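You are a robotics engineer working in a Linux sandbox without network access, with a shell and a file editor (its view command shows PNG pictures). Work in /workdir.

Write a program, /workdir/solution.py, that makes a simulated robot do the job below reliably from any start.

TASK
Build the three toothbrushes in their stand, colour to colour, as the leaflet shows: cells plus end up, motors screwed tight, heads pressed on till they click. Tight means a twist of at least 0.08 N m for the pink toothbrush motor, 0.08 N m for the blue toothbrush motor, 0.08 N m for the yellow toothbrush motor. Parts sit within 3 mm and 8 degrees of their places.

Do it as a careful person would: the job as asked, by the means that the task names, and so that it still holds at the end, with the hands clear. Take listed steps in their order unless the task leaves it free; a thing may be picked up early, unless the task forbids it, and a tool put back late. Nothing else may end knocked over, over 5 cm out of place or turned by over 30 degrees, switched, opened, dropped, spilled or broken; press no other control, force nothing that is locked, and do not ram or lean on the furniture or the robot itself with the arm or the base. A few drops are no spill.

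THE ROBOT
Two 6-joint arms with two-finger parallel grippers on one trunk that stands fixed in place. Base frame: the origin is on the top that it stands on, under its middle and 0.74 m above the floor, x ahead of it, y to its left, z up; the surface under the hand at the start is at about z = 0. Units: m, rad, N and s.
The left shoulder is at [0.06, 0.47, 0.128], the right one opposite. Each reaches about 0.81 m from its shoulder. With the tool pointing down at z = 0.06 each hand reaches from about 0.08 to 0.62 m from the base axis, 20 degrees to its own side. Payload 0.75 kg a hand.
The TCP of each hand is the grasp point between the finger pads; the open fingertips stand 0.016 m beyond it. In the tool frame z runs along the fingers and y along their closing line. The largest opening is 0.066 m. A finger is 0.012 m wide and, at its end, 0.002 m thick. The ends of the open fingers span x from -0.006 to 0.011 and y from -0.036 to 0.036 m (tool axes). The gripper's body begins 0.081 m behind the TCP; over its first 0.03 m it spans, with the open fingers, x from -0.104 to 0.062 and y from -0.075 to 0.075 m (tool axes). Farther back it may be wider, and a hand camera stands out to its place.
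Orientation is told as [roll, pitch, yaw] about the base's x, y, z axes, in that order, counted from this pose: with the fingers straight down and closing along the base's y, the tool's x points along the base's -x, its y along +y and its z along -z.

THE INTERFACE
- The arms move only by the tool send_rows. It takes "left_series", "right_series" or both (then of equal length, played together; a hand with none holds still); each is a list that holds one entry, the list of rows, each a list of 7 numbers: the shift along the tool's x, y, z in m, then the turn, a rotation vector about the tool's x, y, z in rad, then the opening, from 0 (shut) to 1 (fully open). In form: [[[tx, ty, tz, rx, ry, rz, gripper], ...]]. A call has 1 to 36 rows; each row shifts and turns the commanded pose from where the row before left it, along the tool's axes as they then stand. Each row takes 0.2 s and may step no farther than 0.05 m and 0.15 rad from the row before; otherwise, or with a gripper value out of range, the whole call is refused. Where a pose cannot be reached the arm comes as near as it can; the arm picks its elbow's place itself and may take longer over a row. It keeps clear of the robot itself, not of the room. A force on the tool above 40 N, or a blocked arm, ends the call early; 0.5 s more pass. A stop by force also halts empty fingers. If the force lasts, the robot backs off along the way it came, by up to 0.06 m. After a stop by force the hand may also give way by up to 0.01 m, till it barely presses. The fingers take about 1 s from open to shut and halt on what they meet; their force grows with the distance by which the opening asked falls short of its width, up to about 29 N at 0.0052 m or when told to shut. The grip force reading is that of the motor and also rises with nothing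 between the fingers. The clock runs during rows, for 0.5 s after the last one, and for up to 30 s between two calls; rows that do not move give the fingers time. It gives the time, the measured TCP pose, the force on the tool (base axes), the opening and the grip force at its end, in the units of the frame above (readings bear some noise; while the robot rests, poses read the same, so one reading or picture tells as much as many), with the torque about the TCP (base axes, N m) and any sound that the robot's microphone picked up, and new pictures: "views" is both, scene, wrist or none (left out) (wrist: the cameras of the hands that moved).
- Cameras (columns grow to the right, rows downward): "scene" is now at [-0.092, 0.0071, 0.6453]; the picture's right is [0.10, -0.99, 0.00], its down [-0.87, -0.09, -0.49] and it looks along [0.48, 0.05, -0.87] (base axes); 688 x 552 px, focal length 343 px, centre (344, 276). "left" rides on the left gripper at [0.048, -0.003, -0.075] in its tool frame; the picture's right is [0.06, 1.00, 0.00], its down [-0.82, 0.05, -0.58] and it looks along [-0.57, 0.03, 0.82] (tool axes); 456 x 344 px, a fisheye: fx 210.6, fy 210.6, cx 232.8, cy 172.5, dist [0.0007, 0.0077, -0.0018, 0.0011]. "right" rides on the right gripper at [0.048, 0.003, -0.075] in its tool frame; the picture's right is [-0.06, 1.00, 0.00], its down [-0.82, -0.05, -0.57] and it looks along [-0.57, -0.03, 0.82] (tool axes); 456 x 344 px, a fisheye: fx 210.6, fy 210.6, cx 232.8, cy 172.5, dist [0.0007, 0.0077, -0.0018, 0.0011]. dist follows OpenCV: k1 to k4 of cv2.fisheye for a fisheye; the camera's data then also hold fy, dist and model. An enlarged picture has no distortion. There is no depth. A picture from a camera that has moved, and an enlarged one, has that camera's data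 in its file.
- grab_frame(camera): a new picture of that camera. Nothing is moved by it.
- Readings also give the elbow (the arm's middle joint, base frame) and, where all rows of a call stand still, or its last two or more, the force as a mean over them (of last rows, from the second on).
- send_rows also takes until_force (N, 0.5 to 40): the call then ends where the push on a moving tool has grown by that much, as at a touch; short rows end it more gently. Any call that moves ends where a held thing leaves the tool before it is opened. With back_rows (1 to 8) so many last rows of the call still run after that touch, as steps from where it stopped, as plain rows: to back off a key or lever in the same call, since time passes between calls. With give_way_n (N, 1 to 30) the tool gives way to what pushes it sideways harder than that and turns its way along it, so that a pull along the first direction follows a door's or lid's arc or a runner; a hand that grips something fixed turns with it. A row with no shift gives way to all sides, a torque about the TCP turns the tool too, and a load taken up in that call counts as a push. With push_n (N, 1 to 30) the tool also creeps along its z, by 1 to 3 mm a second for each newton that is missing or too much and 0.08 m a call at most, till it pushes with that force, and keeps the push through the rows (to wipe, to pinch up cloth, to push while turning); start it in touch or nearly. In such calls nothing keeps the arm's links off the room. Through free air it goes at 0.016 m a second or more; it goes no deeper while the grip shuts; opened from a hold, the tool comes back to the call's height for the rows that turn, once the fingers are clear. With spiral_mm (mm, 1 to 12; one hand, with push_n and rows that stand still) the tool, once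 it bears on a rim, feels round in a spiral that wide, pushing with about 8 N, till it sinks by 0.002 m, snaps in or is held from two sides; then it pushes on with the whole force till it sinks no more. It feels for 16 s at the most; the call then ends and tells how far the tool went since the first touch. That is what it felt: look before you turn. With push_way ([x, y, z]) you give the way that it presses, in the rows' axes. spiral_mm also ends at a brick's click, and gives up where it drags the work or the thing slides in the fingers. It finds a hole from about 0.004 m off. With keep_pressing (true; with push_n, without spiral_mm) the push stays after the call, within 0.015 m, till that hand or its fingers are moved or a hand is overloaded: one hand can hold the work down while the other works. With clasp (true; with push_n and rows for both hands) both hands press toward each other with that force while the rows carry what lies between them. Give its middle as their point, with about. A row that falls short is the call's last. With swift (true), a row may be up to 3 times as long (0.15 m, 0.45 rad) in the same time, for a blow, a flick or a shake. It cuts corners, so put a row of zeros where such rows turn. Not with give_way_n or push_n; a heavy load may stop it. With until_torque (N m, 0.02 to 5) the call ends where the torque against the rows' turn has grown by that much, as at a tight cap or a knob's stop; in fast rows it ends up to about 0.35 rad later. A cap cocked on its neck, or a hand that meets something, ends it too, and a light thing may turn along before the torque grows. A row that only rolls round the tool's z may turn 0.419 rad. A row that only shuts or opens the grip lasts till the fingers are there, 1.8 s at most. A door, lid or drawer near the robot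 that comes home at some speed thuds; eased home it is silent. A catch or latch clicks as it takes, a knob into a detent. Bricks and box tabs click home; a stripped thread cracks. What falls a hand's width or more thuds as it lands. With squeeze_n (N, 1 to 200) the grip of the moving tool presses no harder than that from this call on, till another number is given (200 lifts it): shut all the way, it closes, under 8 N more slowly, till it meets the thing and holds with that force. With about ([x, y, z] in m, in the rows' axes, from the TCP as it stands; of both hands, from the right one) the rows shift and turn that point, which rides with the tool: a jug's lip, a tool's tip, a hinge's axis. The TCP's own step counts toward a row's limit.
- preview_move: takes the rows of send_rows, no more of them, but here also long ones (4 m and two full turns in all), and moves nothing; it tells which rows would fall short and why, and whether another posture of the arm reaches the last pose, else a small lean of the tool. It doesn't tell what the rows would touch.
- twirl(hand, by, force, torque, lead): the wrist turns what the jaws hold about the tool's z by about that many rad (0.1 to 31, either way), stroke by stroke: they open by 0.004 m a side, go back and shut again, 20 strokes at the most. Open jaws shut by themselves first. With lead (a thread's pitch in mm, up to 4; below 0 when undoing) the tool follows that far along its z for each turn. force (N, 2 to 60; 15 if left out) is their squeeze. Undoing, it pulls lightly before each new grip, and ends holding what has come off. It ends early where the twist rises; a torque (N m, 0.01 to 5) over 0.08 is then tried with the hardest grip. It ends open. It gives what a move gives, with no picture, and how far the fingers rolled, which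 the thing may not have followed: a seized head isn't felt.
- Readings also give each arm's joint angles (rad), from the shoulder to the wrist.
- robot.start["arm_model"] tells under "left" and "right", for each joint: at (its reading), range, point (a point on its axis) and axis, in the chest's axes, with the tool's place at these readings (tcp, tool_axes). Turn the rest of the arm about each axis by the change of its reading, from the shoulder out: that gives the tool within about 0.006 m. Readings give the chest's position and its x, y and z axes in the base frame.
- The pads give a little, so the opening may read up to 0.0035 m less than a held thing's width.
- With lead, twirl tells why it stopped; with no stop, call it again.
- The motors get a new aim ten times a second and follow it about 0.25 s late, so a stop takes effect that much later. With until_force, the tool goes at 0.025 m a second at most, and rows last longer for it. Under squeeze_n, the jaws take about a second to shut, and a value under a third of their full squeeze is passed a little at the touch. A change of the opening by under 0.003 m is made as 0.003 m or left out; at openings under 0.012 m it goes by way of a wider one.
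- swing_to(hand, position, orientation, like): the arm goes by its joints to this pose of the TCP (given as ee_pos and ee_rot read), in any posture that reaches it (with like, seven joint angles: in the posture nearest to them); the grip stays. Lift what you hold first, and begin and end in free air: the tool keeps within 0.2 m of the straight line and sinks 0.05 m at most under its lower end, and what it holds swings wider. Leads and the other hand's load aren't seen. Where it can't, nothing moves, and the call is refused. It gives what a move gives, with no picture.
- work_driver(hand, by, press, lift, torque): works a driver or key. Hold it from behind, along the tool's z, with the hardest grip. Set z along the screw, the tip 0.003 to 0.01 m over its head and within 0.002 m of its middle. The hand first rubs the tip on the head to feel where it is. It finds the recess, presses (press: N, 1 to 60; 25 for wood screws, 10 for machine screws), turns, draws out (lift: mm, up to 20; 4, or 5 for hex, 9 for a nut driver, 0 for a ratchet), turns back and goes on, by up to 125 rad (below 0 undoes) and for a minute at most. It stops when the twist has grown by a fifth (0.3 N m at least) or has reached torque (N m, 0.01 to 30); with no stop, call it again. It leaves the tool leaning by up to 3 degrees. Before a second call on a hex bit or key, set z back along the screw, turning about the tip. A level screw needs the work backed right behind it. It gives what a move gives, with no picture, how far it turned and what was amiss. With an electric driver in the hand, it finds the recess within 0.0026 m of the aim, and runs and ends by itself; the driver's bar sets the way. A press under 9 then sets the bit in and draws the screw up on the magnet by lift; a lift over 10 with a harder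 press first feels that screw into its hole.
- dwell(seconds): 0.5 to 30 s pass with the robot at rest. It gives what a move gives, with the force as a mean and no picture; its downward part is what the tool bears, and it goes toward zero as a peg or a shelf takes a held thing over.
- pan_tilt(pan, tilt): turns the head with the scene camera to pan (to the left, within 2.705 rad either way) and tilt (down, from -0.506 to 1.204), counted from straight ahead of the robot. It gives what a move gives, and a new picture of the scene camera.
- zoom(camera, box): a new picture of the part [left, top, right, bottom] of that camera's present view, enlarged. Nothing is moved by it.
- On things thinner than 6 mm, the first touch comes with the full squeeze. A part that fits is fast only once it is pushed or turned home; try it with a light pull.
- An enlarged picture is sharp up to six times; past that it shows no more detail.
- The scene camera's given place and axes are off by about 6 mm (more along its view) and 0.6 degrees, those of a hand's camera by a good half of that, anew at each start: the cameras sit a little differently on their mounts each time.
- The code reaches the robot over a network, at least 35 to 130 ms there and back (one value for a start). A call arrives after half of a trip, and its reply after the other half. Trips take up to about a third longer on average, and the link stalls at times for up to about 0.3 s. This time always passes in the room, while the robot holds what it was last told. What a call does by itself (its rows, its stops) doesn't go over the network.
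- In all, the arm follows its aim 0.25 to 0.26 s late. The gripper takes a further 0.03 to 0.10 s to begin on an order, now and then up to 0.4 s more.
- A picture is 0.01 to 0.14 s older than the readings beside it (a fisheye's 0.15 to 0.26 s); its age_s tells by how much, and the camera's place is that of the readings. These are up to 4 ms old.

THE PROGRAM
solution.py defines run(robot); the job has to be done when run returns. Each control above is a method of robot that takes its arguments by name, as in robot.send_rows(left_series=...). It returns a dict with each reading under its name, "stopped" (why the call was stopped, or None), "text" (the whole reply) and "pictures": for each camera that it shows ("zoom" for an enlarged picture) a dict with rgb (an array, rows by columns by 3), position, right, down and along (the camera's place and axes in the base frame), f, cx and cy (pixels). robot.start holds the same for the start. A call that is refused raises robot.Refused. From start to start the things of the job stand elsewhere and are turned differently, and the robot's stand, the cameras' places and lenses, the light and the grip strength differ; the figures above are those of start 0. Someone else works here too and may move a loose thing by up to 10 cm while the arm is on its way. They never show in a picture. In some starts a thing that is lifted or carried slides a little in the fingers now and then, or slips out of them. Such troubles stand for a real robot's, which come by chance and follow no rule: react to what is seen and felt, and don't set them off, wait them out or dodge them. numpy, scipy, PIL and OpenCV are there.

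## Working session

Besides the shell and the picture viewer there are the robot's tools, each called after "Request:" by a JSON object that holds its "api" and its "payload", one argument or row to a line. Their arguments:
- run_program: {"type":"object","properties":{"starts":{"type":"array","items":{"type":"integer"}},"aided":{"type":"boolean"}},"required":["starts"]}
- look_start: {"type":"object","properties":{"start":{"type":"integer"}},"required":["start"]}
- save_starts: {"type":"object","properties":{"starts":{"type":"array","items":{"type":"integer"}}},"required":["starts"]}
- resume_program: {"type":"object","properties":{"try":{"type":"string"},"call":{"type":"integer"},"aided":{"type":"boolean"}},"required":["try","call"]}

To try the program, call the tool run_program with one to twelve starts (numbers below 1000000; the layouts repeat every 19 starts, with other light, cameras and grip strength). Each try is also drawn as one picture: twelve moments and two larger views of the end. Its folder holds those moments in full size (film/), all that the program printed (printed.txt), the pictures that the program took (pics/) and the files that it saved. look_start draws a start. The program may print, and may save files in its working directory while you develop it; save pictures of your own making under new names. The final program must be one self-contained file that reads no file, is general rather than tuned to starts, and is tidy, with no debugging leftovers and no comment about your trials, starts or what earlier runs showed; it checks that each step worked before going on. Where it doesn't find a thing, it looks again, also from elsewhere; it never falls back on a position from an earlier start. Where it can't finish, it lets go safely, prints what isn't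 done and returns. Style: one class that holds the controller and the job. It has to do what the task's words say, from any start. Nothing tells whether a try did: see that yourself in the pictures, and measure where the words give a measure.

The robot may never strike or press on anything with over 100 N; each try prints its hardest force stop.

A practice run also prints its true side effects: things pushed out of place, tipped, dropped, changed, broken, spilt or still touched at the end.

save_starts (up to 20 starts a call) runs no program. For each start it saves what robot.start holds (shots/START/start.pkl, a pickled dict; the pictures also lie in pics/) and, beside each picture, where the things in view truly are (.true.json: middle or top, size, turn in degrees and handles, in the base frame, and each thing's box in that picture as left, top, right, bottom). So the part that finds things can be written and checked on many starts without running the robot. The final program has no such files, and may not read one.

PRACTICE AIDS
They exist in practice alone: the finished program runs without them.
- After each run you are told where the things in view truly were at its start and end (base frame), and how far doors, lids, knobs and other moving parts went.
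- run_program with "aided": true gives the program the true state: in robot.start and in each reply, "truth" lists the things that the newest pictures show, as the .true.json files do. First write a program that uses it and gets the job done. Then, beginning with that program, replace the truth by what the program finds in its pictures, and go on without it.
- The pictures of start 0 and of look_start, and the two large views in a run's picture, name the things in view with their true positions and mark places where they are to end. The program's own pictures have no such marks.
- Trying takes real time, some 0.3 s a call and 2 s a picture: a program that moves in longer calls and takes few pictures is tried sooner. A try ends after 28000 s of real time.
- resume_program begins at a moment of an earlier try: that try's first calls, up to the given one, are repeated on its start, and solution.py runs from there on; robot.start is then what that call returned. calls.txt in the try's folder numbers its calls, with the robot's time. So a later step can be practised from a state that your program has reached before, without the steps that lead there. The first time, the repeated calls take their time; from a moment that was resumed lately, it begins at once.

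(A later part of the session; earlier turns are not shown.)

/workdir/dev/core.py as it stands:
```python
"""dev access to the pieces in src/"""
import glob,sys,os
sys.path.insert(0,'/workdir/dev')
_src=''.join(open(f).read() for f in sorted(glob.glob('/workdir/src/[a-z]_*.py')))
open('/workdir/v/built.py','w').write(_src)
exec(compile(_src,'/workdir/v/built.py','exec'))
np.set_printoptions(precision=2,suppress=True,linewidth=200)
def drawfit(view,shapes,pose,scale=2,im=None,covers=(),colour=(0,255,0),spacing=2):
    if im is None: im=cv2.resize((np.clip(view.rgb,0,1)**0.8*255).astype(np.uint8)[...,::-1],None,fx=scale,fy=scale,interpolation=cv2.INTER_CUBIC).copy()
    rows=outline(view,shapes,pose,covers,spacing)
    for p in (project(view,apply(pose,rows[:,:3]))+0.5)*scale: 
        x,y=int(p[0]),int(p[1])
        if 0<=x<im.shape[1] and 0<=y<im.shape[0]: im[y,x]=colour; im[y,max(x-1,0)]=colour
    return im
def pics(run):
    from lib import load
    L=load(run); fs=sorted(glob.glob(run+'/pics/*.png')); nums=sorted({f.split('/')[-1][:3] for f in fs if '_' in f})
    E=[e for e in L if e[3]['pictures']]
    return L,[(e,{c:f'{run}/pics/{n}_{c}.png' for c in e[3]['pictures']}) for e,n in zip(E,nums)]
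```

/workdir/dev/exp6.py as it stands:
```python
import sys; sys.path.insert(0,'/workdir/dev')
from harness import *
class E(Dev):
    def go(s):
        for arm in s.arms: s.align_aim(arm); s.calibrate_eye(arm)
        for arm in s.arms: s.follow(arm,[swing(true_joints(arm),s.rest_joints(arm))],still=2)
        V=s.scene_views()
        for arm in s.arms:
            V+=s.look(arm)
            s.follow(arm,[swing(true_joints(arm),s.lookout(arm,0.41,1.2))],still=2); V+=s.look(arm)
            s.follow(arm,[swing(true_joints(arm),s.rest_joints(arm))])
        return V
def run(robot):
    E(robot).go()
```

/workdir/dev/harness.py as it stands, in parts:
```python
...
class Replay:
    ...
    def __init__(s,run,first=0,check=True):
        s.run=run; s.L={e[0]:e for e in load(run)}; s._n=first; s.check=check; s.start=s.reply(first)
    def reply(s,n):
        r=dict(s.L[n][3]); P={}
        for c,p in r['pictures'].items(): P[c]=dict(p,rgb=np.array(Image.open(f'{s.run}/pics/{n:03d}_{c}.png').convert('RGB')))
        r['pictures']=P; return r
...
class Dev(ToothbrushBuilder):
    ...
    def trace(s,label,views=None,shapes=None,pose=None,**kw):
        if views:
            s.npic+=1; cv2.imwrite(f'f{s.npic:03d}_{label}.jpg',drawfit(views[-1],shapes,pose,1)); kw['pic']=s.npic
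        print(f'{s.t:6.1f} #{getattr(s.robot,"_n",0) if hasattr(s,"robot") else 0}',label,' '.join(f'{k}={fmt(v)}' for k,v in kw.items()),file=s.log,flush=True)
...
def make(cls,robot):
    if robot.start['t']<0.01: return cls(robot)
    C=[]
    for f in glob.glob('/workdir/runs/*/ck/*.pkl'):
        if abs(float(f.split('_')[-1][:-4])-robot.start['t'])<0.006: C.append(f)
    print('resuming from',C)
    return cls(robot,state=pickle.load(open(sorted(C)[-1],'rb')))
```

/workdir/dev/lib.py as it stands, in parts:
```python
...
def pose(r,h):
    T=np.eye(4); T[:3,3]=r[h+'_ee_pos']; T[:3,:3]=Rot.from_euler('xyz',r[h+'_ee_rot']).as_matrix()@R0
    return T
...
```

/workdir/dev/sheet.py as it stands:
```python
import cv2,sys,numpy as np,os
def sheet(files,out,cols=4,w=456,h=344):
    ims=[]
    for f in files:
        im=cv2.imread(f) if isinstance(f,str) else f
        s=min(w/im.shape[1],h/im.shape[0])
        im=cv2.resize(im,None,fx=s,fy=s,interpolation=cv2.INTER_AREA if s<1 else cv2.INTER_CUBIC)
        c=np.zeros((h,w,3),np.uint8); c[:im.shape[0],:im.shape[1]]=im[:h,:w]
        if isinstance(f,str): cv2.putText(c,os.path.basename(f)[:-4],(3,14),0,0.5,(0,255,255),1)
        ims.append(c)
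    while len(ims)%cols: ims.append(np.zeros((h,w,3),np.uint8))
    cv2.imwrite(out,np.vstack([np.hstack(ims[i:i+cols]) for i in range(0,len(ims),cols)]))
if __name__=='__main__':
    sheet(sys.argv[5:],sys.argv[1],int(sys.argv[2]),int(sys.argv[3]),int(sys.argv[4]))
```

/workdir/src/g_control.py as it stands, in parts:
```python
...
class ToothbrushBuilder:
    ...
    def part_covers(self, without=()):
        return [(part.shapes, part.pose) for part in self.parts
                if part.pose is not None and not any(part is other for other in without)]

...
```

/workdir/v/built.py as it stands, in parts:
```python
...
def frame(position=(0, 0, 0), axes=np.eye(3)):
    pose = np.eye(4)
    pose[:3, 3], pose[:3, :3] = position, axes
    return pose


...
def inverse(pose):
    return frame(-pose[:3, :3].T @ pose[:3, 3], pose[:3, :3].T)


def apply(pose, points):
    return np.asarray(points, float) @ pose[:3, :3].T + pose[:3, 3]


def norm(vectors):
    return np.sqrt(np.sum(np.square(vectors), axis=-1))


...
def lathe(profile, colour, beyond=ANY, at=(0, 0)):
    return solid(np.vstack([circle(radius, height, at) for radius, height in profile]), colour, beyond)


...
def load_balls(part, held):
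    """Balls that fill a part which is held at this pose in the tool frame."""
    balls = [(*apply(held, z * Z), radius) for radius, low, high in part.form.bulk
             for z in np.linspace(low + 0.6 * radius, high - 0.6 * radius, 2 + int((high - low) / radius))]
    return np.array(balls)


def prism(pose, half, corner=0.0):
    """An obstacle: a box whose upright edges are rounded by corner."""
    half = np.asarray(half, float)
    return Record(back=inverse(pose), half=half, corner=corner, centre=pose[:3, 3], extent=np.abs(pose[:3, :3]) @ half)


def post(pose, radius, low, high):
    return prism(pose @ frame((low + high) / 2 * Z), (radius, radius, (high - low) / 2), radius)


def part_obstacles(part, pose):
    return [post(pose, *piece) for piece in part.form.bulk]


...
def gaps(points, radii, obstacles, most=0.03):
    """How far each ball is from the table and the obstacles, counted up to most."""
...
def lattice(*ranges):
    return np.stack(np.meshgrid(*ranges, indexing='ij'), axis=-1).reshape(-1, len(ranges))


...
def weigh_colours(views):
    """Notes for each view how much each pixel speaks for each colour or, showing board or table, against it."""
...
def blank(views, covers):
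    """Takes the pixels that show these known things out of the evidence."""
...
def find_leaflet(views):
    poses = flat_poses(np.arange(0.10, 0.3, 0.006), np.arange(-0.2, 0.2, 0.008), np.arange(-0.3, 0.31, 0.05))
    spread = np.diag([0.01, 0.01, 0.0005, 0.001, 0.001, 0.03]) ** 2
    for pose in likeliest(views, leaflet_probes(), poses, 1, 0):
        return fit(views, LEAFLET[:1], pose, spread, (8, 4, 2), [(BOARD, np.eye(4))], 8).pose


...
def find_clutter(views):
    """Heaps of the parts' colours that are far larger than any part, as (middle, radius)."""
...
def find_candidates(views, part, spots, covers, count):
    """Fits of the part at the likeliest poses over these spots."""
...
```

Request:
{"api": "run_program", "payload": {
  "starts": [10,11,12,13,14,15,16,17,18],
  "aided": true
}}

```text
start 10: the program ran to its end; ended at 19 s after 20 calls; force stops 0; side effects: none; picture: runs/018_start10/film.png
truly, at the start (base frame, m): pink toothbrush handle middle [0.241, 0.161, 0.049], turned -90.0 degrees; toothbrush dry cell middle [0.124, 0.128, 0.039], turned 86.0 degrees; pink name ring middle [0.055, 0.11, 0.004], turned 103.0 degrees; blue toothbrush handle middle [0.309, 0.243, 0.035], turned -176.0 degrees; toothbrush dry cell middle [0.151, 0.161, 0.039], turned -90.0 degrees; blue name ring middle [0.178, -0.324, 0.004], turned 1.0 degrees; yellow toothbrush handle middle [0.241, 0.01, 0.049], turned 50.0 degrees; toothbrush dry cell middle [0.173, 0.203, 0.039], turned 102.0 degrees; yellow name ring middle [0.093, -0.3, 0.018], turned -178.0 degrees; pink toothbrush motor middle [0.018, -0.25, 0.012], turned 18.0 degrees; pink bristled brush head middle [0.179, -0.221, 0.052], turned -90.0 degrees; blue toothbrush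 motor middle [0.238, -0.055, 0.027], turned -128.0 degrees; blue bristled brush head middle [0.179, -0.277, 0.052], turned -90.0 degrees; yellow toothbrush motor middle [0.247, -0.127, 0.027], turned -153.0 degrees; yellow bristled brush head middle [0.179, -0.165, 0.052], turned -90.0 degrees; toothbrush leaflet middle [0.391, -0.03, 0.133], turned -90.0 degrees
truly, at the end (base frame, m): pink toothbrush handle middle [0.241, 0.161, 0.049], turned -90.0 degrees; toothbrush dry cell middle [0.124, 0.128, 0.039], turned 86.0 degrees; pink name ring middle [0.055, 0.11, 0.004], turned 103.0 degrees; blue toothbrush handle middle [0.309, 0.243, 0.035], turned -176.0 degrees; toothbrush dry cell middle [0.151, 0.161, 0.039], turned -90.0 degrees; blue name ring middle [0.178, -0.324, 0.004], turned 1.0 degrees; yellow toothbrush handle middle [0.241, 0.01, 0.049], turned 50.0 degrees; toothbrush dry cell middle [0.173, 0.203, 0.039], turned 102.0 degrees; yellow name ring middle [0.093, -0.3, 0.018], turned -178.0 degrees; pink toothbrush motor middle [0.018, -0.25, 0.012], turned 18.0 degrees; pink bristled brush head middle [0.179, -0.221, 0.052], turned -90.0 degrees; blue toothbrush motor middle [0.238, -0.055, 0.027], turned -128.0 degrees; blue bristled brush head middle [0.179, -0.277, 0.052], turned -90.0 degrees; yellow toothbrush motor middle [0.247, -0.127, 0.027], turned -153.0 degrees; yellow bristled brush head middle [0.179, -0.165, 0.052], turned -90.0 degrees; small yellow t-shirt middle [0.299, -0.451, 0.032], its own corners (two of the hem, then the upper outer ends) [[0.22, -0.455, 0.001], [0.292, -0.447, 0.001], [0.348, -0.549, 0.001], [0.244, -0.374, 0.001]], the middle of its top edge [0.383, -0.473, 0.005], 20% lying open

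start 11: the program ran to its end; ended at 17 s after 20 calls; force stops 0; side effects: none; picture: runs/018_start11/film.png
truly, at the start (base frame, m): pink toothbrush handle middle [0.247, 0.026, 0.049], turned -114.0 degrees; toothbrush dry cell middle [0.057, -0.042, 0.007], turned -83.0 degrees; pink name ring middle [0.021, -0.198, 0.004], turned 73.0 degrees; blue toothbrush handle middle [0.247, 0.305, 0.012], turned -1.0 degrees; toothbrush dry cell middle [0.151, 0.161, 0.039], turned -90.0 degrees; blue name ring middle [0.303, -0.298, 0.004], turned -71.0 degrees; yellow toothbrush handle middle [0.203, 0.17, 0.049], turned 15.0 degrees; toothbrush dry cell middle [0.18, 0.228, 0.039], turned 154.0 degrees; yellow name ring middle [0.156, -0.319, 0.004], turned -29.0 degrees; pink toothbrush motor middle [0.241, -0.277, 0.055], turned -90.0 degrees; pink bristled brush head middle [0.179, -0.221, 0.052], turned -90.0 degrees; blue toothbrush motor middle [0.264, -0.053, 0.027], turned -89.0 degrees; blue bristled brush head middle [0.179, -0.277, 0.052], turned -90.0 degrees; yellow toothbrush motor middle [0.241, -0.221, 0.055], turned -90.0 degrees; yellow bristled brush head middle [0.179, -0.165, 0.052], turned -90.0 degrees; toothbrush leaflet middle [0.395, -0.042, 0.133], turned -90.0 degrees
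truly, at the end (base frame, m): pink toothbrush handle middle [0.247, 0.026, 0.049], turned -114.0 degrees; toothbrush dry cell middle [0.057, -0.042, 0.007], turned -83.0 degrees; pink name ring middle [0.021, -0.198, 0.004], turned 73.0 degrees; blue toothbrush handle middle [0.247, 0.305, 0.012], turned -1.0 degrees; toothbrush dry cell middle [0.151, 0.161, 0.039], turned -90.0 degrees; blue name ring middle [0.303, -0.298, 0.004], turned -71.0 degrees; yellow toothbrush handle middle [0.203, 0.17, 0.049], turned 15.0 degrees; toothbrush dry cell middle [0.18, 0.228, 0.039], turned 154.0 degrees; yellow name ring middle [0.156, -0.319, 0.004], turned -29.0 degrees; pink toothbrush motor middle [0.241, -0.277, 0.055], turned -90.0 degrees; pink bristled brush head middle [0.179, -0.221, 0.052], turned -90.0 degrees; blue toothbrush motor middle [0.264, -0.053, 0.027], turned -89.0 degrees; blue bristled brush head middle [0.179, -0.277, 0.052], turned -90.0 degrees; yellow toothbrush motor middle [0.241, -0.221, 0.055], turned -90.0 degrees; yellow bristled brush head middle [0.179, -0.165, 0.052], turned -90.0 degrees; toothbrush leaflet middle [0.395, -0.042, 0.133], turned -90.0 degrees

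start 12: the program ran to its end; ended at 17 s after 20 calls; force stops 0; side effects: none; picture: runs/018_start12/film.png
truly, at the start (base frame, m): pink toothbrush handle middle [0.2, 0.171, 0.049], turned 158.0 degrees; toothbrush dry cell middle [0.106, -0.184, 0.039], turned -76.0 degrees; pink name ring middle [0.072, -0.14, 0.004], turned 15.0 degrees; blue toothbrush handle middle [0.301, 0.214, 0.035], turned 168.0 degrees; toothbrush dry cell middle [0.112, 0.167, 0.039], turned -26.0 degrees; blue name ring middle [0.121, -0.221, 0.018], turned -90.0 degrees; yellow toothbrush handle middle [0.262, -0.121, 0.049], turned 100.0 degrees; toothbrush dry cell middle [0.144, 0.279, 0.007], turned 0.0 degrees; yellow name ring middle [0.064, -0.267, 0.004], turned -151.0 degrees; pink toothbrush motor middle [0.248, -0.327, 0.02], turned -115.0 degrees; pink bristled brush head middle [0.179, -0.221, 0.052], turned -90.0 degrees; blue toothbrush motor middle [0.254, -0.04, 0.026], turned 171.0 degrees; blue bristled brush head middle [0.179, -0.277, 0.052], turned -90.0 degrees; yellow toothbrush motor middle [0.254, -0.205, 0.026], turned -127.0 degrees; yellow bristled brush head middle [0.179, -0.165, 0.052], turned -90.0 degrees; toothbrush leaflet middle [0.397, -0.027, 0.133], turned -90.0 degrees
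truly, at the end (base frame, m): pink toothbrush handle middle [0.2, 0.171, 0.049], turned 158.0 degrees; toothbrush dry cell middle [0.106, -0.184, 0.039], turned -76.0 degrees; pink name ring middle [0.072, -0.14, 0.004], turned 15.0 degrees; blue toothbrush handle middle [0.301, 0.214, 0.035], turned 168.0 degrees; toothbrush dry cell middle [0.112, 0.167, 0.039], turned -26.0 degrees; blue name ring middle [0.121, -0.221, 0.018], turned -90.0 degrees; yellow toothbrush handle middle [0.262, -0.121, 0.049], turned 100.0 degrees; toothbrush dry cell middle [0.144, 0.279, 0.007], turned 0.0 degrees; yellow name ring middle [0.064, -0.267, 0.004], turned -151.0 degrees; pink toothbrush motor middle [0.248, -0.327, 0.02], turned -115.0 degrees; pink bristled brush head middle [0.179, -0.221, 0.052], turned -90.0 degrees; blue toothbrush motor middle [0.254, -0.04, 0.026], turned 171.0 degrees; blue bristled brush head middle [0.179, -0.277, 0.052], turned -90.0 degrees; yellow toothbrush motor middle [0.254, -0.205, 0.026], turned -127.0 degrees; yellow bristled brush head middle [0.179, -0.165, 0.052], turned -90.0 degrees; small yellow t-shirt middle [0.299, -0.451, 0.032], its own corners (two of the hem, then the upper outer ends) [[0.22, -0.455, 0.001], [0.292, -0.447, 0.001], [0.348, -0.549, 0.001], [0.244, -0.374, 0.001]], the middle of its top edge [0.383, -0.473, 0.005], 20% lying open

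start 13: the program ran to its end; ended at 19 s after 20 calls; force stops 0; side effects: none; picture: runs/018_start13/film.png
truly, at the start (base frame, m): pink toothbrush handle middle [0.313, 0.107, 0.049], turned 84.0 degrees; toothbrush dry cell middle [0.177, 0.133, 0.039], turned -41.0 degrees; pink name ring middle [0.148, 0.031, 0.018], turned 130.0 degrees; blue toothbrush handle middle [0.365, 0.318, 0.035], turned -13.0 degrees; toothbrush dry cell middle [0.208, 0.229, 0.039], turned 150.0 degrees; blue name ring middle [0.193, -0.191, 0.018], turned -95.0 degrees; yellow toothbrush handle middle [0.244, 0.198, 0.049], turned -113.0 degrees; toothbrush dry cell middle [0.109, 0.256, 0.007], turned 87.0 degrees; yellow name ring middle [0.228, -0.272, 0.004], turned 104.0 degrees; pink toothbrush motor middle [0.307, -0.255, 0.026], turned 76.0 degrees; pink bristled brush head middle [0.229, -0.171, 0.052], turned -90.0 degrees; blue toothbrush motor middle [0.265, -0.159, 0.026], turned -179.0 degrees; blue bristled brush head middle [0.229, -0.227, 0.052], turned -90.0 degrees; yellow toothbrush motor middle [0.313, -0.063, 0.026], turned -144.0 degrees; yellow bristled brush head middle [0.229, -0.115, 0.052], turned -90.0 degrees; toothbrush leaflet middle [0.441, 0.02, 0.133], turned -90.0 degrees
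truly, at the end (base frame, m): pink toothbrush handle middle [0.313, 0.107, 0.049], turned 84.0 degrees; toothbrush dry cell middle [0.177, 0.133, 0.039], turned -41.0 degrees; pink name ring middle [0.148, 0.031, 0.018], turned 130.0 degrees; blue toothbrush handle middle [0.365, 0.318, 0.035], turned -13.0 degrees; toothbrush dry cell middle [0.208, 0.229, 0.039], turned 150.0 degrees; blue name ring middle [0.193, -0.191, 0.018], turned -95.0 degrees; yellow toothbrush handle middle [0.244, 0.198, 0.049], turned -113.0 degrees; toothbrush dry cell middle [0.109, 0.256, 0.007], turned 87.0 degrees; yellow name ring middle [0.228, -0.272, 0.004], turned 104.0 degrees; pink toothbrush motor middle [0.307, -0.255, 0.026], turned 76.0 degrees; pink bristled brush head middle [0.229, -0.171, 0.052], turned -90.0 degrees; blue toothbrush motor middle [0.265, -0.159, 0.026], turned -179.0 degrees; blue bristled brush head middle [0.229, -0.227, 0.052], turned -90.0 degrees; yellow toothbrush motor middle [0.313, -0.063, 0.026], turned -144.0 degrees; yellow bristled brush head middle [0.229, -0.115, 0.052], turned -90.0 degrees; small yellow t-shirt middle [0.349, -0.401, 0.032], its own corners (two of the hem, then the upper outer ends) [[0.27, -0.405, 0.001], [0.342, -0.397, 0.001], [0.398, -0.499, 0.001], [0.294, -0.324, 0.001]], the middle of its top edge [0.433, -0.423, 0.005], 20% lying open

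start 14: the program ran to its end; ended at 17 s after 20 calls; force stops 0; side effects: none; picture: runs/018_start14/film.png
truly, at the start (base frame, m): pink toothbrush handle middle [0.248, -0.012, 0.049], turned -31.0 degrees; toothbrush dry cell middle [0.098, 0.062, 0.039], turned 85.0 degrees; pink name ring middle [0.112, 0.097, 0.018], turned -175.0 degrees; blue toothbrush handle middle [0.264, 0.335, 0.012], turned 162.0 degrees; toothbrush dry cell middle [0.184, 0.14, 0.039], turned -67.0 degrees; blue name ring middle [0.169, -0.324, 0.004], turned -118.0 degrees; yellow toothbrush handle middle [0.262, 0.133, 0.049], turned 121.0 degrees; toothbrush dry cell middle [0.097, 0.173, 0.039], turned -50.0 degrees; yellow name ring middle [0.09, -0.269, 0.018], turned -38.0 degrees; pink toothbrush motor middle [0.331, -0.312, 0.012], turned 168.0 degrees; pink bristled brush head middle [0.179, -0.221, 0.052], turned -90.0 degrees; blue toothbrush motor middle [0.241, -0.165, 0.055], turned -90.0 degrees; blue bristled brush head middle [0.179, -0.277, 0.052], turned -90.0 degrees; yellow toothbrush motor middle [0.263, -0.213, 0.027], turned -102.0 degrees; yellow bristled brush head middle [0.179, -0.165, 0.052], turned -90.0 degrees; toothbrush leaflet middle [0.396, -0.013, 0.133], turned -91.0 degrees
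truly, at the end (base frame, m): pink toothbrush handle middle [0.248, -0.012, 0.049], turned -31.0 degrees; toothbrush dry cell middle [0.098, 0.062, 0.039], turned 85.0 degrees; pink name ring middle [0.112, 0.097, 0.018], turned -175.0 degrees; blue toothbrush handle middle [0.264, 0.335, 0.012], turned 162.0 degrees; toothbrush dry cell middle [0.184, 0.14, 0.039], turned -67.0 degrees; blue name ring middle [0.169, -0.324, 0.004], turned -118.0 degrees; yellow toothbrush handle middle [0.262, 0.133, 0.049], turned 121.0 degrees; toothbrush dry cell middle [0.097, 0.173, 0.039], turned -50.0 degrees; yellow name ring middle [0.09, -0.269, 0.018], turned -38.0 degrees; pink toothbrush motor middle [0.331, -0.312, 0.012], turned 168.0 degrees; pink bristled brush head middle [0.179, -0.221, 0.052], turned -90.0 degrees; blue toothbrush motor middle [0.241, -0.165, 0.055], turned -90.0 degrees; blue bristled brush head middle [0.179, -0.277, 0.052], turned -90.0 degrees; yellow toothbrush motor middle [0.263, -0.213, 0.027], turned -102.0 degrees; yellow bristled brush head middle [0.179, -0.165, 0.052], turned -90.0 degrees; small yellow t-shirt middle [0.299, -0.451, 0.032], its own corners (two of the hem, then the upper outer ends) [[0.22, -0.455, 0.001], [0.292, -0.447, 0.001], [0.348, -0.549, 0.001], [0.244, -0.374, 0.001]], the middle of its top edge [0.383, -0.473, 0.005], 20% lying open

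start 15: the program ran to its end; ended at 19 s after 20 calls; force stops 0; side effects: none; picture: runs/018_start15/film.png
truly, at the start (base frame, m): pink toothbrush handle middle [0.341, 0.261, 0.049], turned -90.0 degrees; toothbrush dry cell middle [0.221, 0.082, 0.039], turned -96.0 degrees; pink name ring middle [0.226, 0.209, 0.018], turned 130.0 degrees; blue toothbrush handle middle [0.439, 0.364, 0.012], turned 87.0 degrees; toothbrush dry cell middle [0.187, 0.276, 0.039], turned 170.0 degrees; blue name ring middle [0.245, -0.126, 0.018], turned -168.0 degrees; yellow toothbrush handle middle [0.356, 0.04, 0.049], turned -79.0 degrees; toothbrush dry cell middle [0.172, 0.327, 0.025], turned -62.0 degrees; yellow name ring middle [0.187, -0.203, 0.018], turned 148.0 degrees; pink toothbrush motor middle [0.355, -0.192, 0.026], turned 157.0 degrees; pink bristled brush head middle [0.279, -0.121, 0.052], turned -90.0 degrees; blue toothbrush motor middle [0.341, -0.065, 0.055], turned -90.0 degrees; blue bristled brush head middle [0.279, -0.177, 0.052], turned -90.0 degrees; yellow toothbrush motor middle [0.341, -0.121, 0.055], turned -90.0 degrees; yellow bristled brush head middle [0.279, -0.065, 0.052], turned -90.0 degrees; stone toothbrush stand middle [0.281, 0.07, 0.032], turned -90.0 degrees
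truly, at the end (base frame, m): pink toothbrush handle middle [0.341, 0.261, 0.049], turned -90.0 degrees; toothbrush dry cell middle [0.221, 0.082, 0.039], turned -96.0 degrees; pink name ring middle [0.226, 0.209, 0.018], turned 130.0 degrees; blue toothbrush handle middle [0.439, 0.364, 0.012], turned 87.0 degrees; toothbrush dry cell middle [0.187, 0.276, 0.039], turned 170.0 degrees; blue name ring middle [0.245, -0.126, 0.018], turned -168.0 degrees; yellow toothbrush handle middle [0.356, 0.04, 0.049], turned -79.0 degrees; toothbrush dry cell middle [0.172, 0.327, 0.025], turned -62.0 degrees; yellow name ring middle [0.187, -0.203, 0.018], turned 148.0 degrees; pink toothbrush motor middle [0.355, -0.192, 0.026], turned 157.0 degrees; pink bristled brush head middle [0.279, -0.121, 0.052], turned -90.0 degrees; blue toothbrush motor middle [0.341, -0.065, 0.055], turned -90.0 degrees; blue bristled brush head middle [0.279, -0.177, 0.052], turned -90.0 degrees; yellow toothbrush motor middle [0.341, -0.121, 0.055], turned -90.0 degrees; yellow bristled brush head middle [0.279, -0.065, 0.052], turned -90.0 degrees; stone toothbrush stand middle [0.281, 0.07, 0.032], turned -90.0 degrees

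start 16: the program ran to its end; ended at 18 s after 20 calls; force stops 0; side effects: none; picture: runs/018_start16/film.png
truly, at the start (base frame, m): pink toothbrush handle middle [0.244, 0.025, 0.049], turned -25.0 degrees; toothbrush dry cell middle [0.1, -0.027, 0.039], turned -94.0 degrees; pink name ring middle [0.116, 0.093, 0.018], turned 83.0 degrees; blue toothbrush handle middle [0.253, 0.295, 0.035], turned 172.0 degrees; toothbrush dry cell middle [0.139, 0.188, 0.039], turned -91.0 degrees; blue name ring middle [0.121, -0.221, 0.018], turned -90.0 degrees; yellow toothbrush handle middle [0.212, 0.103, 0.049], turned 1.0 degrees; toothbrush dry cell middle [0.088, 0.208, 0.039], turned -8.0 degrees; yellow name ring middle [0.143, -0.285, 0.018], turned -145.0 degrees; pink toothbrush motor middle [0.359, -0.266, 0.013], turned -177.0 degrees; pink bristled brush head middle [0.179, -0.221, 0.052], turned -90.0 degrees; blue toothbrush motor middle [0.249, -0.113, 0.026], turned 4.0 degrees; blue bristled brush head middle [0.179, -0.277, 0.052], turned -90.0 degrees; yellow toothbrush motor middle [0.241, -0.221, 0.055], turned -90.0 degrees; yellow bristled brush head middle [0.179, -0.165, 0.052], turned -90.0 degrees; toothbrush leaflet middle [0.391, 0.005, 0.133], turned -91.0 degrees
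truly, at the end (base frame, m): pink toothbrush handle middle [0.244, 0.025, 0.049], turned -25.0 degrees; toothbrush dry cell middle [0.1, -0.027, 0.039], turned -94.0 degrees; pink name ring middle [0.116, 0.093, 0.018], turned 83.0 degrees; blue toothbrush handle middle [0.253, 0.295, 0.035], turned 172.0 degrees; toothbrush dry cell middle [0.139, 0.188, 0.039], turned -91.0 degrees; blue name ring middle [0.121, -0.221, 0.018], turned -90.0 degrees; yellow toothbrush handle middle [0.212, 0.103, 0.049], turned 1.0 degrees; toothbrush dry cell middle [0.088, 0.208, 0.039], turned -8.0 degrees; yellow name ring middle [0.143, -0.285, 0.018], turned -145.0 degrees; pink toothbrush motor middle [0.359, -0.266, 0.013], turned -177.0 degrees; pink bristled brush head middle [0.179, -0.221, 0.052], turned -90.0 degrees; blue toothbrush motor middle [0.249, -0.113, 0.026], turned 4.0 degrees; blue bristled brush head middle [0.179, -0.277, 0.052], turned -90.0 degrees; yellow toothbrush motor middle [0.241, -0.221, 0.055], turned -90.0 degrees; yellow bristled brush head middle [0.179, -0.165, 0.052], turned -90.0 degrees; stone toothbrush stand middle [0.181, -0.03, 0.032], turned -90.0 degrees

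start 17: the program ran to its end; ended at 19 s after 20 calls; force stops 0; side effects: none; picture: runs/018_start17/film.png
truly, at the start (base frame, m): pink toothbrush handle middle [0.246, 0.057, 0.049], turned -97.0 degrees; toothbrush dry cell middle [0.123, 0.004, 0.039], turned -13.0 degrees; pink name ring middle [0.024, -0.184, 0.004], turned 65.0 degrees; blue toothbrush handle middle [0.29, 0.259, 0.035], turned 139.0 degrees; toothbrush dry cell middle [0.179, 0.131, 0.039], turned -56.0 degrees; blue name ring middle [0.097, -0.236, 0.018], turned -22.0 degrees; yellow toothbrush handle middle [0.204, 0.186, 0.049], turned 143.0 degrees; toothbrush dry cell middle [0.137, 0.186, 0.039], turned 93.0 degrees; yellow name ring middle [0.29, -0.296, 0.008], turned -83.0 degrees; pink toothbrush motor middle [0.271, -0.33, 0.011], turned -118.0 degrees; pink bristled brush head middle [0.179, -0.221, 0.052], turned -90.0 degrees; blue toothbrush motor middle [0.241, -0.073, 0.027], turned 146.0 degrees; blue bristled brush head middle [0.179, -0.277, 0.052], turned -90.0 degrees; yellow toothbrush motor middle [0.245, -0.143, 0.026], turned -108.0 degrees; yellow bristled brush head middle [0.179, -0.165, 0.052], turned -90.0 degrees; toothbrush leaflet middle [0.391, -0.03, 0.133], turned -90.0 degrees
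truly, at the end (base frame, m): pink toothbrush handle middle [0.246, 0.057, 0.049], turned -97.0 degrees; toothbrush dry cell middle [0.123, 0.004, 0.039], turned -13.0 degrees; pink name ring middle [0.024, -0.184, 0.004], turned 65.0 degrees; blue toothbrush handle middle [0.29, 0.259, 0.035], turned 139.0 degrees; toothbrush dry cell middle [0.179, 0.131, 0.039], turned -56.0 degrees; blue name ring middle [0.097, -0.236, 0.018], turned -22.0 degrees; yellow toothbrush handle middle [0.204, 0.186, 0.049], turned 143.0 degrees; toothbrush dry cell middle [0.137, 0.186, 0.039], turned 93.0 degrees; yellow name ring middle [0.29, -0.296, 0.008], turned -83.0 degrees; pink toothbrush motor middle [0.271, -0.33, 0.011], turned -118.0 degrees; pink bristled brush head middle [0.179, -0.221, 0.052], turned -90.0 degrees; blue toothbrush motor middle [0.241, -0.073, 0.027], turned 146.0 degrees; blue bristled brush head middle [0.179, -0.277, 0.052], turned -90.0 degrees; yellow toothbrush motor middle [0.245, -0.143, 0.026], turned -108.0 degrees; yellow bristled brush head middle [0.179, -0.165, 0.052], turned -90.0 degrees; small yellow t-shirt middle [0.299, -0.451, 0.032], its own corners (two of the hem, then the upper outer ends) [[0.22, -0.455, 0.001], [0.292, -0.447, 0.001], [0.348, -0.549, 0.001], [0.244, -0.374, 0.001]], the middle of its top edge [0.383, -0.473, 0.005], 20% lying open

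start 18: the program ran to its end; ended at 18 s after 20 calls; force stops 0; side effects: none; picture: runs/018_start18/film.png
truly, at the start (base frame, m): pink toothbrush handle middle [0.246, 0.024, 0.049], turned -111.0 degrees; toothbrush dry cell middle [0.122, 0.079, 0.039], turned -60.0 degrees; pink name ring middle [0.047, -0.124, 0.004], turned 118.0 degrees; blue toothbrush handle middle [0.27, 0.231, 0.049], turned -40.0 degrees; toothbrush dry cell middle [0.088, 0.205, 0.039], turned 175.0 degrees; blue name ring middle [0.242, -0.257, 0.018], turned -108.0 degrees; yellow toothbrush handle middle [0.208, 0.147, 0.049], turned 162.0 degrees; toothbrush dry cell middle [0.078, 0.251, 0.025], turned 19.0 degrees; yellow name ring middle [0.073, -0.215, 0.004], turned -77.0 degrees; pink toothbrush motor middle [0.243, -0.328, 0.015], turned -126.0 degrees; pink bristled brush head middle [0.179, -0.221, 0.052], turned -90.0 degrees; blue toothbrush motor middle [0.255, -0.089, 0.027], turned -131.0 degrees; blue bristled brush head middle [0.179, -0.277, 0.052], turned -90.0 degrees; yellow toothbrush motor middle [0.241, -0.221, 0.055], turned -90.0 degrees; yellow bristled brush head middle [0.179, -0.165, 0.052], turned -90.0 degrees; toothbrush leaflet middle [0.391, -0.03, 0.133], turned -90.0 degrees
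truly, at the end (base frame, m): pink toothbrush handle middle [0.246, 0.024, 0.049], turned -111.0 degrees; toothbrush dry cell middle [0.122, 0.079, 0.039], turned -60.0 degrees; pink name ring middle [0.047, -0.124, 0.004], turned 118.0 degrees; blue toothbrush handle middle [0.27, 0.231, 0.049], turned -40.0 degrees; toothbrush dry cell middle [0.088, 0.205, 0.039], turned 175.0 degrees; blue name ring middle [0.242, -0.257, 0.018], turned -108.0 degrees; yellow toothbrush handle middle [0.208, 0.147, 0.049], turned 162.0 degrees; toothbrush dry cell middle [0.078, 0.251, 0.025], turned 19.0 degrees; yellow name ring middle [0.073, -0.215, 0.004], turned -77.0 degrees; pink toothbrush motor middle [0.243, -0.328, 0.015], turned -126.0 degrees; pink bristled brush head middle [0.179, -0.221, 0.052], turned -90.0 degrees; blue toothbrush motor middle [0.255, -0.089, 0.027], turned -131.0 degrees; blue bristled brush head middle [0.179, -0.277, 0.052], turned -90.0 degrees; yellow toothbrush motor middle [0.241, -0.221, 0.055], turned -90.0 degrees; yellow bristled brush head middle [0.179, -0.165, 0.052], turned -90.0 degrees; stone toothbrush stand middle [0.181, -0.03, 0.032], turned -90.0 degrees
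```

```bash
cd /workdir
cat >> src/g_control.py <<'E'
    def find_surroundings(self, views):
        """Finds the leaflet and any heap on the table; gives them as covers."""
        leaflet = find_leaflet(views)
        covers = [] if leaflet is None else [(LEAFLET, leaflet)]
        self.surroundings = [prism(pose @ LEAFLET_FACE @ frame((0.149, 0, -0.04)), (0.149, 0.21, 0.04)) for _, pose in covers]
        blank(views, covers + [(BOARD[:2], np.eye(4))])
        for middle, radius in find_clutter(views):
            self.surroundings.append(post(frame([*middle, 0]), radius, 0, 0.8 * radius))
            covers.append(([lathe([(radius, 0), (radius, 0.3 * radius), (0.5 * radius, 0.8 * radius)], ANY)], frame([*middle, 0])))
            self.trace('clutter', at=middle * 1000, r=radius * 1000)
        blank(views, covers[1:])
        return covers

    def find_parts(self, views, wanted, spots, covers):
        """Searches the views for the wanted parts over these spots; the best fits that do not overlap are taken."""
        for part in wanted:
            part.pose = None
        blank(views, self.part_covers())
        for small in (False, True):
            missing = [part for part in wanted if part.pose is None and (small or part.kind != 'ring')]
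            hiding = [(BOARD, np.eye(4))] + covers + self.part_covers()
            fits = [(name, found) for name, part in {part.name: part for part in missing}.items()
                    for found in find_candidates(views, part, spots, hiding, 3 if part.kind == 'cell' else 2)]
            taken = []
            for name, found in sorted(fits, key=lambda pair: -pair[1].share ** 3 * pair[1].hits):
                part = next((part for part in missing if part.name == name and part.pose is None), None)
                self.trace('cand', name=name, hits=found.hits, share=found.share, at=found.pose[:3, 3] * 1000, axis=found.pose[:3, 2])
                if part and found.share > 0.4 and found.hits > 15 and not self.overlaps(part, found.pose):
                    part.pose = found.pose
                    taken.append((part.shapes, part.pose))
            blank(views, taken)

    def overlaps(self, part, pose):
        others = [piece for other in self.parts if other.pose is not None for piece in part_obstacles(other, other.pose)]
        balls = load_balls(part, pose)
        return gaps(balls[:, :3], balls[:, 3], others + self.fixtures[1:2]).min() < -0.005

E
cat > dev/q2.py <<'E'
from exp6 import *
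import io
def survey_run(s): return glob.glob(f'/workdir/runs/01[78]_start{s}')[0]
def truths(R):
    T={}
    for e in R.L.values():
        for t in e[3].get('truth',[]): T[(t['name'],tuple(np.round(t['centre'],2)))]=t
    T=list(T.values()); hd=[t for t in T if 'pink bristled' in t['name']][0]['centre']; return T,frame((hd[0]+0.002,hd[1]+0.191,0))
def compare(b,T,B):
    out=[]
    for p in b.parts:
        if p.pose is None: out.append(f'{p.name}:MISSING'); continue
        c=apply(p.pose,[-0.002*(p.kind=='head'),0,p.form.length/2]); C=[t for t in T if t['name'].endswith(p.kind) and (p.kind=='cell' or t['name'].startswith(COLOUR_NAMES[p.colour]))]
        t=min(C,key=lambda t:norm(apply(inverse(B),t['centre'])-c)); d=(c-apply(inverse(B),t['centre']))*1000; tilt=np.degrees(np.arccos(p.pose[2,2])); dt=tilt-t['tilt']
        if p.kind=='ring' and t['tilt']==180: dt=tilt
        sp=0
        if p.kind in('handle','head') and t['tilt']==0: per=180 if p.kind=='handle' else 360; sp=(np.degrees(np.arctan2(p.pose[1,0],p.pose[0,0]))-t['yaw']-90+per/2)%per-per/2
        if norm(d)>2.5 or abs(dt)>5 or abs(sp)>12: out.append(f'{p.name}:d{d.round()} tilt{dt:.0f} spin{sp:.0f}')
    return out
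if __name__=='__main__':
  os.chdir('/workdir/v')
  for s in map(int,sys.argv[1:]):
    R=Replay(survey_run(s)); log=io.StringIO(); b=E(R,log); V=b.go(); t0=time.process_time()
    weigh_colours(V)
    for v in V: blank([v],v.covers)
    covers=b.find_surroundings(V); t1=time.process_time()
    b.find_parts(V,b.parts,lattice(np.arange(-0.25,0.26,0.004),np.arange(-0.45,0.5,0.004)),covers)
    open(f'q2_{s}.txt','w').write(log.getvalue()); print(s,f'{t1-t0:.1f}s {time.process_time()-t1:.1f}s',[l[18:] for l in log.getvalue().splitlines() if 'clutter' in l],*compare(b,*truths(R)),flush=True)
    pickle.dump({k:v for k,v in b.__dict__.items() if k not in('robot','log','live','cpu0','last')},open(f'state_{s}.pkl','wb'))
    ims=[]
    for v in V:
        sc=1 if v.dist is None else 1.5; im=None
        for p in b.parts:
            if p.pose is not None: im=drawfit(v,p.shapes,p.pose,sc,im,[(BOARD,np.eye(4))],spacing=2)
        ims.append(im)
    from sheet import sheet; sheet(ims,f'q2_{s}.jpg',4,500,440)
E
export OMP_NUM_THREADS=1; python3 dev/q2.py 0 1 & python3 dev/q2.py 2 3; wait; grep -v cand v/q2_0.txt
```

```text
Traceback (most recent call last):
  File "/workdir/dev/q2.py", line 23, in <module>
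    R=Replay(survey_run(s)); log=io.StringIO(); b=E(R,log); V=b.go(); t0=time.process_time()
                                                              ~~~~^^
  File "/workdir/dev/exp6.py", line 7, in go
    V=s.scene_views()
  File "/workdir/v/built.py", line 1101, in scene_views
    view = self.grab('scene')
  File "/workdir/v/built.py", line 1096, in grab
    picture = self.robot.grab_frame(camera=camera)['pictures'][camera]
              ~~~~~~~~~~~~~~~~~~~~~^^^^^^^^^^^^^^^
  File "/workdir/dev/harness.py", line 21, in g
    return s.reply(s._n)
           ~~~~~~~^^^^^^
  File "/workdir/dev/harness.py", line 14, in reply
    for c,p in r['pictures'].items(): P[c]=dict(p,rgb=np.array(Image.open(f'{s.run}/pics/{n:03d}_{c}.png').convert('RGB')))
                                                               ~~~~~~~~~~^^^^^^^^^^^^^^^^^^^^^^^^^^^^^^^^^
FileNotFoundError: [Errno 2] No such file or directory: '/workdir/runs/017_start2/pics/009_scene.png'
Traceback (most recent call last):
  File "/workdir/dev/q2.py", line 23, in <module>
    R=Replay(survey_run(s)); log=io.StringIO(); b=E(R,log); V=b.go(); t0=time.process_time()
                                                              ~~~~^^
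  File "/workdir/dev/exp6.py", line 7, in go
    V=s.scene_views()
  File "/workdir/v/built.py", line 1101, in scene_views
    view = self.grab('scene')
  File "/workdir/v/built.py", line 1096, in grab
    picture = self.robot.grab_frame(camera=camera)['pictures'][camera]
              ~~~~~~~~~~~~~~~~~~~~~^^^^^^^^^^^^^^^
  File "/workdir/dev/harness.py", line 21, in g
    return s.reply(s._n)
           ~~~~~~~^^^^^^
  File "/workdir/dev/harness.py", line 14, in reply
    for c,p in r['pictures'].items(): P[c]=dict(p,rgb=np.array(Image.open(f'{s.run}/pics/{n:03d}_{c}.png').convert('RGB')))
                                                               ~~~~~~~~~~^^^^^^^^^^^^^^^^^^^^^^^^^^^^^^^^^
FileNotFoundError: [Errno 2] No such file or directory: '/workdir/runs/017_start0/pics/009_scene.png'
grep: v/q2_0.txt: No such file or directory
```

```bash
cd /workdir && ls runs/017_start0 runs/017_start0/pics; cut -c1-100 runs/017_start0/calls.txt; cat runs/017_start0/trace.txt; head -c 300 runs/017_start0/pics/003_zoom.json
```

```text
runs/017_start0:
calls.txt
film
film.png
log.pkl
moves.pkl
pics
printed.txt
solution.py
trace.txt

runs/017_start0/pics:
000_left.json
000_left.png
000_right.json
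000_right.png
000_scene.json
000_scene.png
002_left.json
002_left.png
003_zoom.json
003_zoom.png
005_right.json
005_right.png
006_zoom.json
006_zoom.png
010_scene.json
010_scene.png
011_zoom.json
011_zoom.png
012_zoom.json
012_zoom.png
013_zoom.json
013_zoom.png
014_left.json
014_left.png
016_left.json
016_left.png
019_right.json
019_right.png
021_right.json
021_right.png
1 1.4 s swing_to
2 1.5 s grab_frame
3 1.7 s zoom
4 2.6 s swing_to
5 2.7 s grab_frame
6 2.9 s zoom
7 5.9 s send_rows
8 9.0 s send_rows
9 9.1 s grab_frame
10 9.5 s zoom
11 9.7 s zoom
12 9.8 s zoom
13 10.0 s grab_frame
14 12.5 s send_rows
15 12.6 s grab_frame
16 14.8 s send_rows
17 14.9 s grab_frame
18 17.4 s send_rows
19 17.5 s grab_frame
20 19.6 s send_rows
   1.4 #3 eye arm=left hits=87 share=0.978 d=[ 2.   1.2  3.8 -1.6  2.4  4.1]
   2.6 #6 eye arm=right hits=86 share=0.989 d=[ 4.   2.3  0.3 -3.2  1.9  4.8]
   9.0 #12 scene hits=691 share=0.777 d=[ 0.4 -0.2  0.1  1.3  0.8 -1. ]
   9.0 #13 look arm=left hits=93 share=0.531 d=[ 17.8  13.4  -3.9  35.7 -47.3  20.1]
  12.5 #15 look arm=left hits=119 share=0.744 d=[-3.3  0.6 -4.   9.4 -3.4  0.8]
  14.8 #17 look arm=right hits=80 share=0.559 d=[ 23.4  -0.9  -6.5 -28.2 -77.1 -21.9]
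  17.4 #19 look arm=right hits=117 share=0.632 d=[ -1.6  -1.   -2.3  -9.5 -12.9  -0.2]
{"position": [0.2662, 0.1607, 0.3412], "right": [-0.0552, 0.9983, 0.0169], "down": [0.8235, 0.036, 0.5661], "along": [0.5645, 0.0453, -0.8241], "f": 463.4, "cx": 230.2, "cy": 309.0, "age_s": 0.188}
```

```bash
cd /workdir && python3 - <<'E'
p='/workdir/dev/harness.py'; s=open(p).read()
s=s.replace("s._n=first; s.check=check; s.start=s.reply(first)","s._n=first; s.check=check\n        s.nums=sorted({int(f.split('/')[-1].split('_')[0]) for f in glob.glob(run+'/pics/[0-9]*.png')}); s.start=s.reply(first)")
s=s.replace("{n:03d}_{c}.png","{s.nums[r[\"pic\"]]:03d}_{c}.png")
open(p,'w').write(s)
E
export OMP_NUM_THREADS=1; python3 dev/q2.py 0 1 & python3 dev/q2.py 2 3; wait; grep -v cand v/q2_0.txt
```

```text
0 0.5s 6.0s [' at=[ 114.2 -420.3] r=91'] pink handle:d[-0. -0.  0.] tilt0 spin69 blue handle:d[-4. -3.  3.] tilt-4 spin0 yellow handle:d[ 0. -0.  0.] tilt0 spin52 pink motor:d[-3.  2.  2.] tilt1 spin0 blue ring:d[-3. -1.  5.] tilt71 spin0 blue head:MISSING
2 0.5s 6.2s [' at=[ 106.9 -420.3] r=83.7'] blue handle:MISSING yellow ring:d[-4.  3.  4.] tilt91 spin0 pink head:d[-0. -1. -0.] tilt0 spin21 blue head:d[ 0. -0. -0.] tilt0 spin13
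1 0.5s 6.1s [' at=[ 119.  -427.7] r=79.9'] dry cell:d[-2. -3.  4.] tilt2 spin0 dry cell:d[-3. -3.  0.] tilt0 spin0 pink motor:d[-3.  2.  5.] tilt-1 spin0 yellow ring:d[-3.  1.  5.] tilt96 spin0
3 0.5s 6.1s [' at=[ 114.8 -410.9] r=85.4'] blue handle:d[ 14.   9. -21.] tilt94 spin-51 yellow handle:d[-0. -0.  1.] tilt0 spin21 blue ring:MISSING blue head:MISSING
   1.4 #3 eye arm=left hits=87 share=0.978 d=[ 2.   1.2  3.8 -1.6  2.4  4.1]
   2.6 #6 eye arm=right hits=86 share=0.989 d=[ 4.   2.3  0.3 -3.2  1.9  4.8]
   9.0 #12 scene hits=691 share=0.777 d=[ 0.4 -0.2  0.1  1.3  0.8 -1. ]
   9.0 #13 look arm=left hits=93 share=0.531 d=[ 17.8  13.4  -3.9  35.7 -47.3  20.1]
  12.5 #15 look arm=left hits=119 share=0.744 d=[-3.3  0.6 -4.   9.4 -3.4  0.8]
  14.8 #17 look arm=right hits=80 share=0.559 d=[ 23.4  -0.9  -6.5 -28.2 -77.1 -21.9]
  17.4 #19 look arm=right hits=117 share=0.632 d=[ -1.6  -1.   -2.3  -9.5 -12.9  -0.2]
  19.6 #20 clutter at=[ 114.2 -420.3] r=91
```

View /workdir/v/q2_0.jpg

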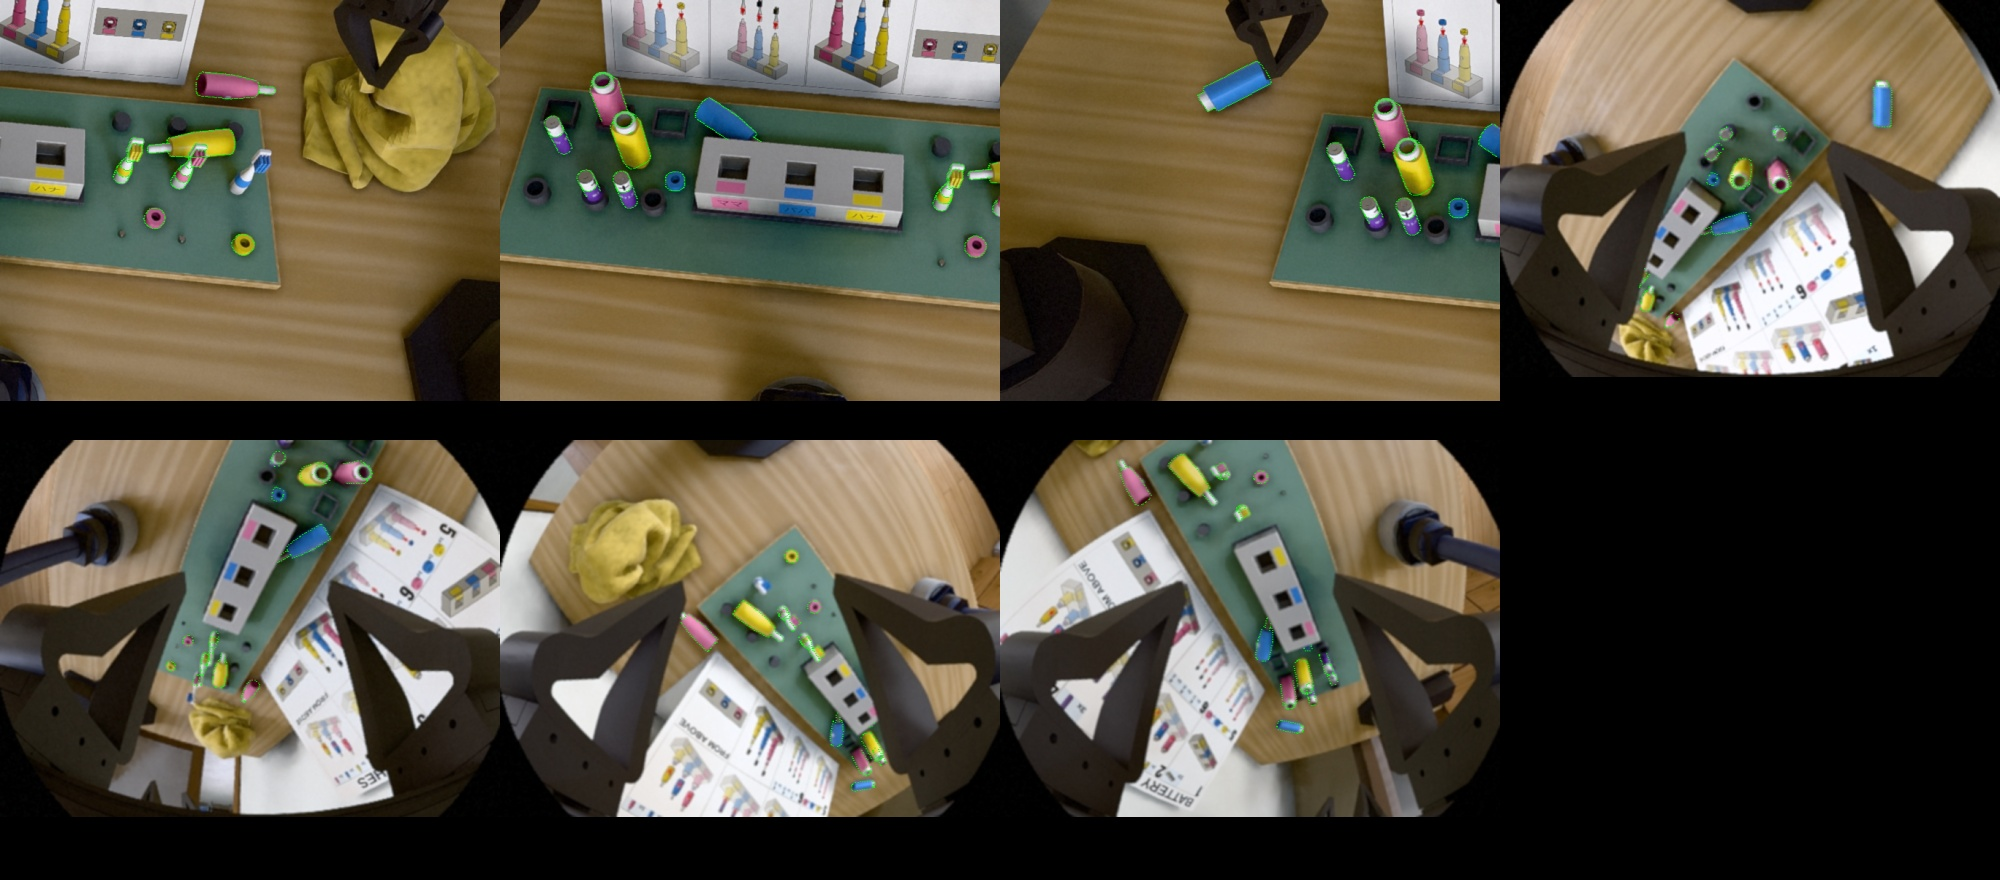

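```bash
cd /workdir && grep cand v/q2_0.txt | grep -E "blue (head|ring)|pink handle" | cut -c17-; ls runs/011_start2/pics/*zoom.png | wc -l; python3 dev/sheet.py v/s.jpg 5 390 390 $(ls runs/011_start2/pics/*zoom.png | sed -n '3,17p') $(ls runs/011_start15/pics/*zoom.png | sed -n '3p;5p;7p;9p;13p')
```

```text
name=pink handle hits=226 share=0.819 at=[ 59.9 191.1  14.2] axis=[ 0. -0.  1.]
name=pink handle hits=95 share=0.508 at=[ 113.2 -216.    17.1] axis=[ 0.1 -1.  -0.2]
name=pink handle hits=79 share=0.362 at=[ 119.  -281.6   11.2] axis=[-0.   1.   0.1]
name=blue head hits=50 share=0.292 at=[  -2.1 -243.4   13.9] axis=[-0.  0.  1.]
name=blue head hits=44 share=0.143 at=[42.7 42.5 25.3] axis=[ 0.6  0.8 -0.1]
name=blue head hits=32 share=0.0958 at=[ 74.2 118.   23.6] axis=[-0.4 -0.9 -0. ]
name=blue head hits=18 share=0.057 at=[57.2 88.7 14. ] axis=[0. 0. 1.]
name=blue ring hits=81 share=0.92 at=[ -2.9 119.   21.2] axis=[-0.9 -0.2  0.3]
name=blue ring hits=79 share=0.908 at=[ -4.5 118.9  14.4] axis=[ 0. -0.  1.]
name=blue head hits=50 share=0.292 at=[  -2.1 -243.4   13.9] axis=[-0.  0.  1.]
name=blue head hits=22 share=0.118 at=[-17.5 138.5  16.9] axis=[ 0.4 -0.9  0.1]
name=blue head hits=12 share=0.0795 at=[ -5.4 128.9  20.5] axis=[-0. -1.  0.]
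24
```

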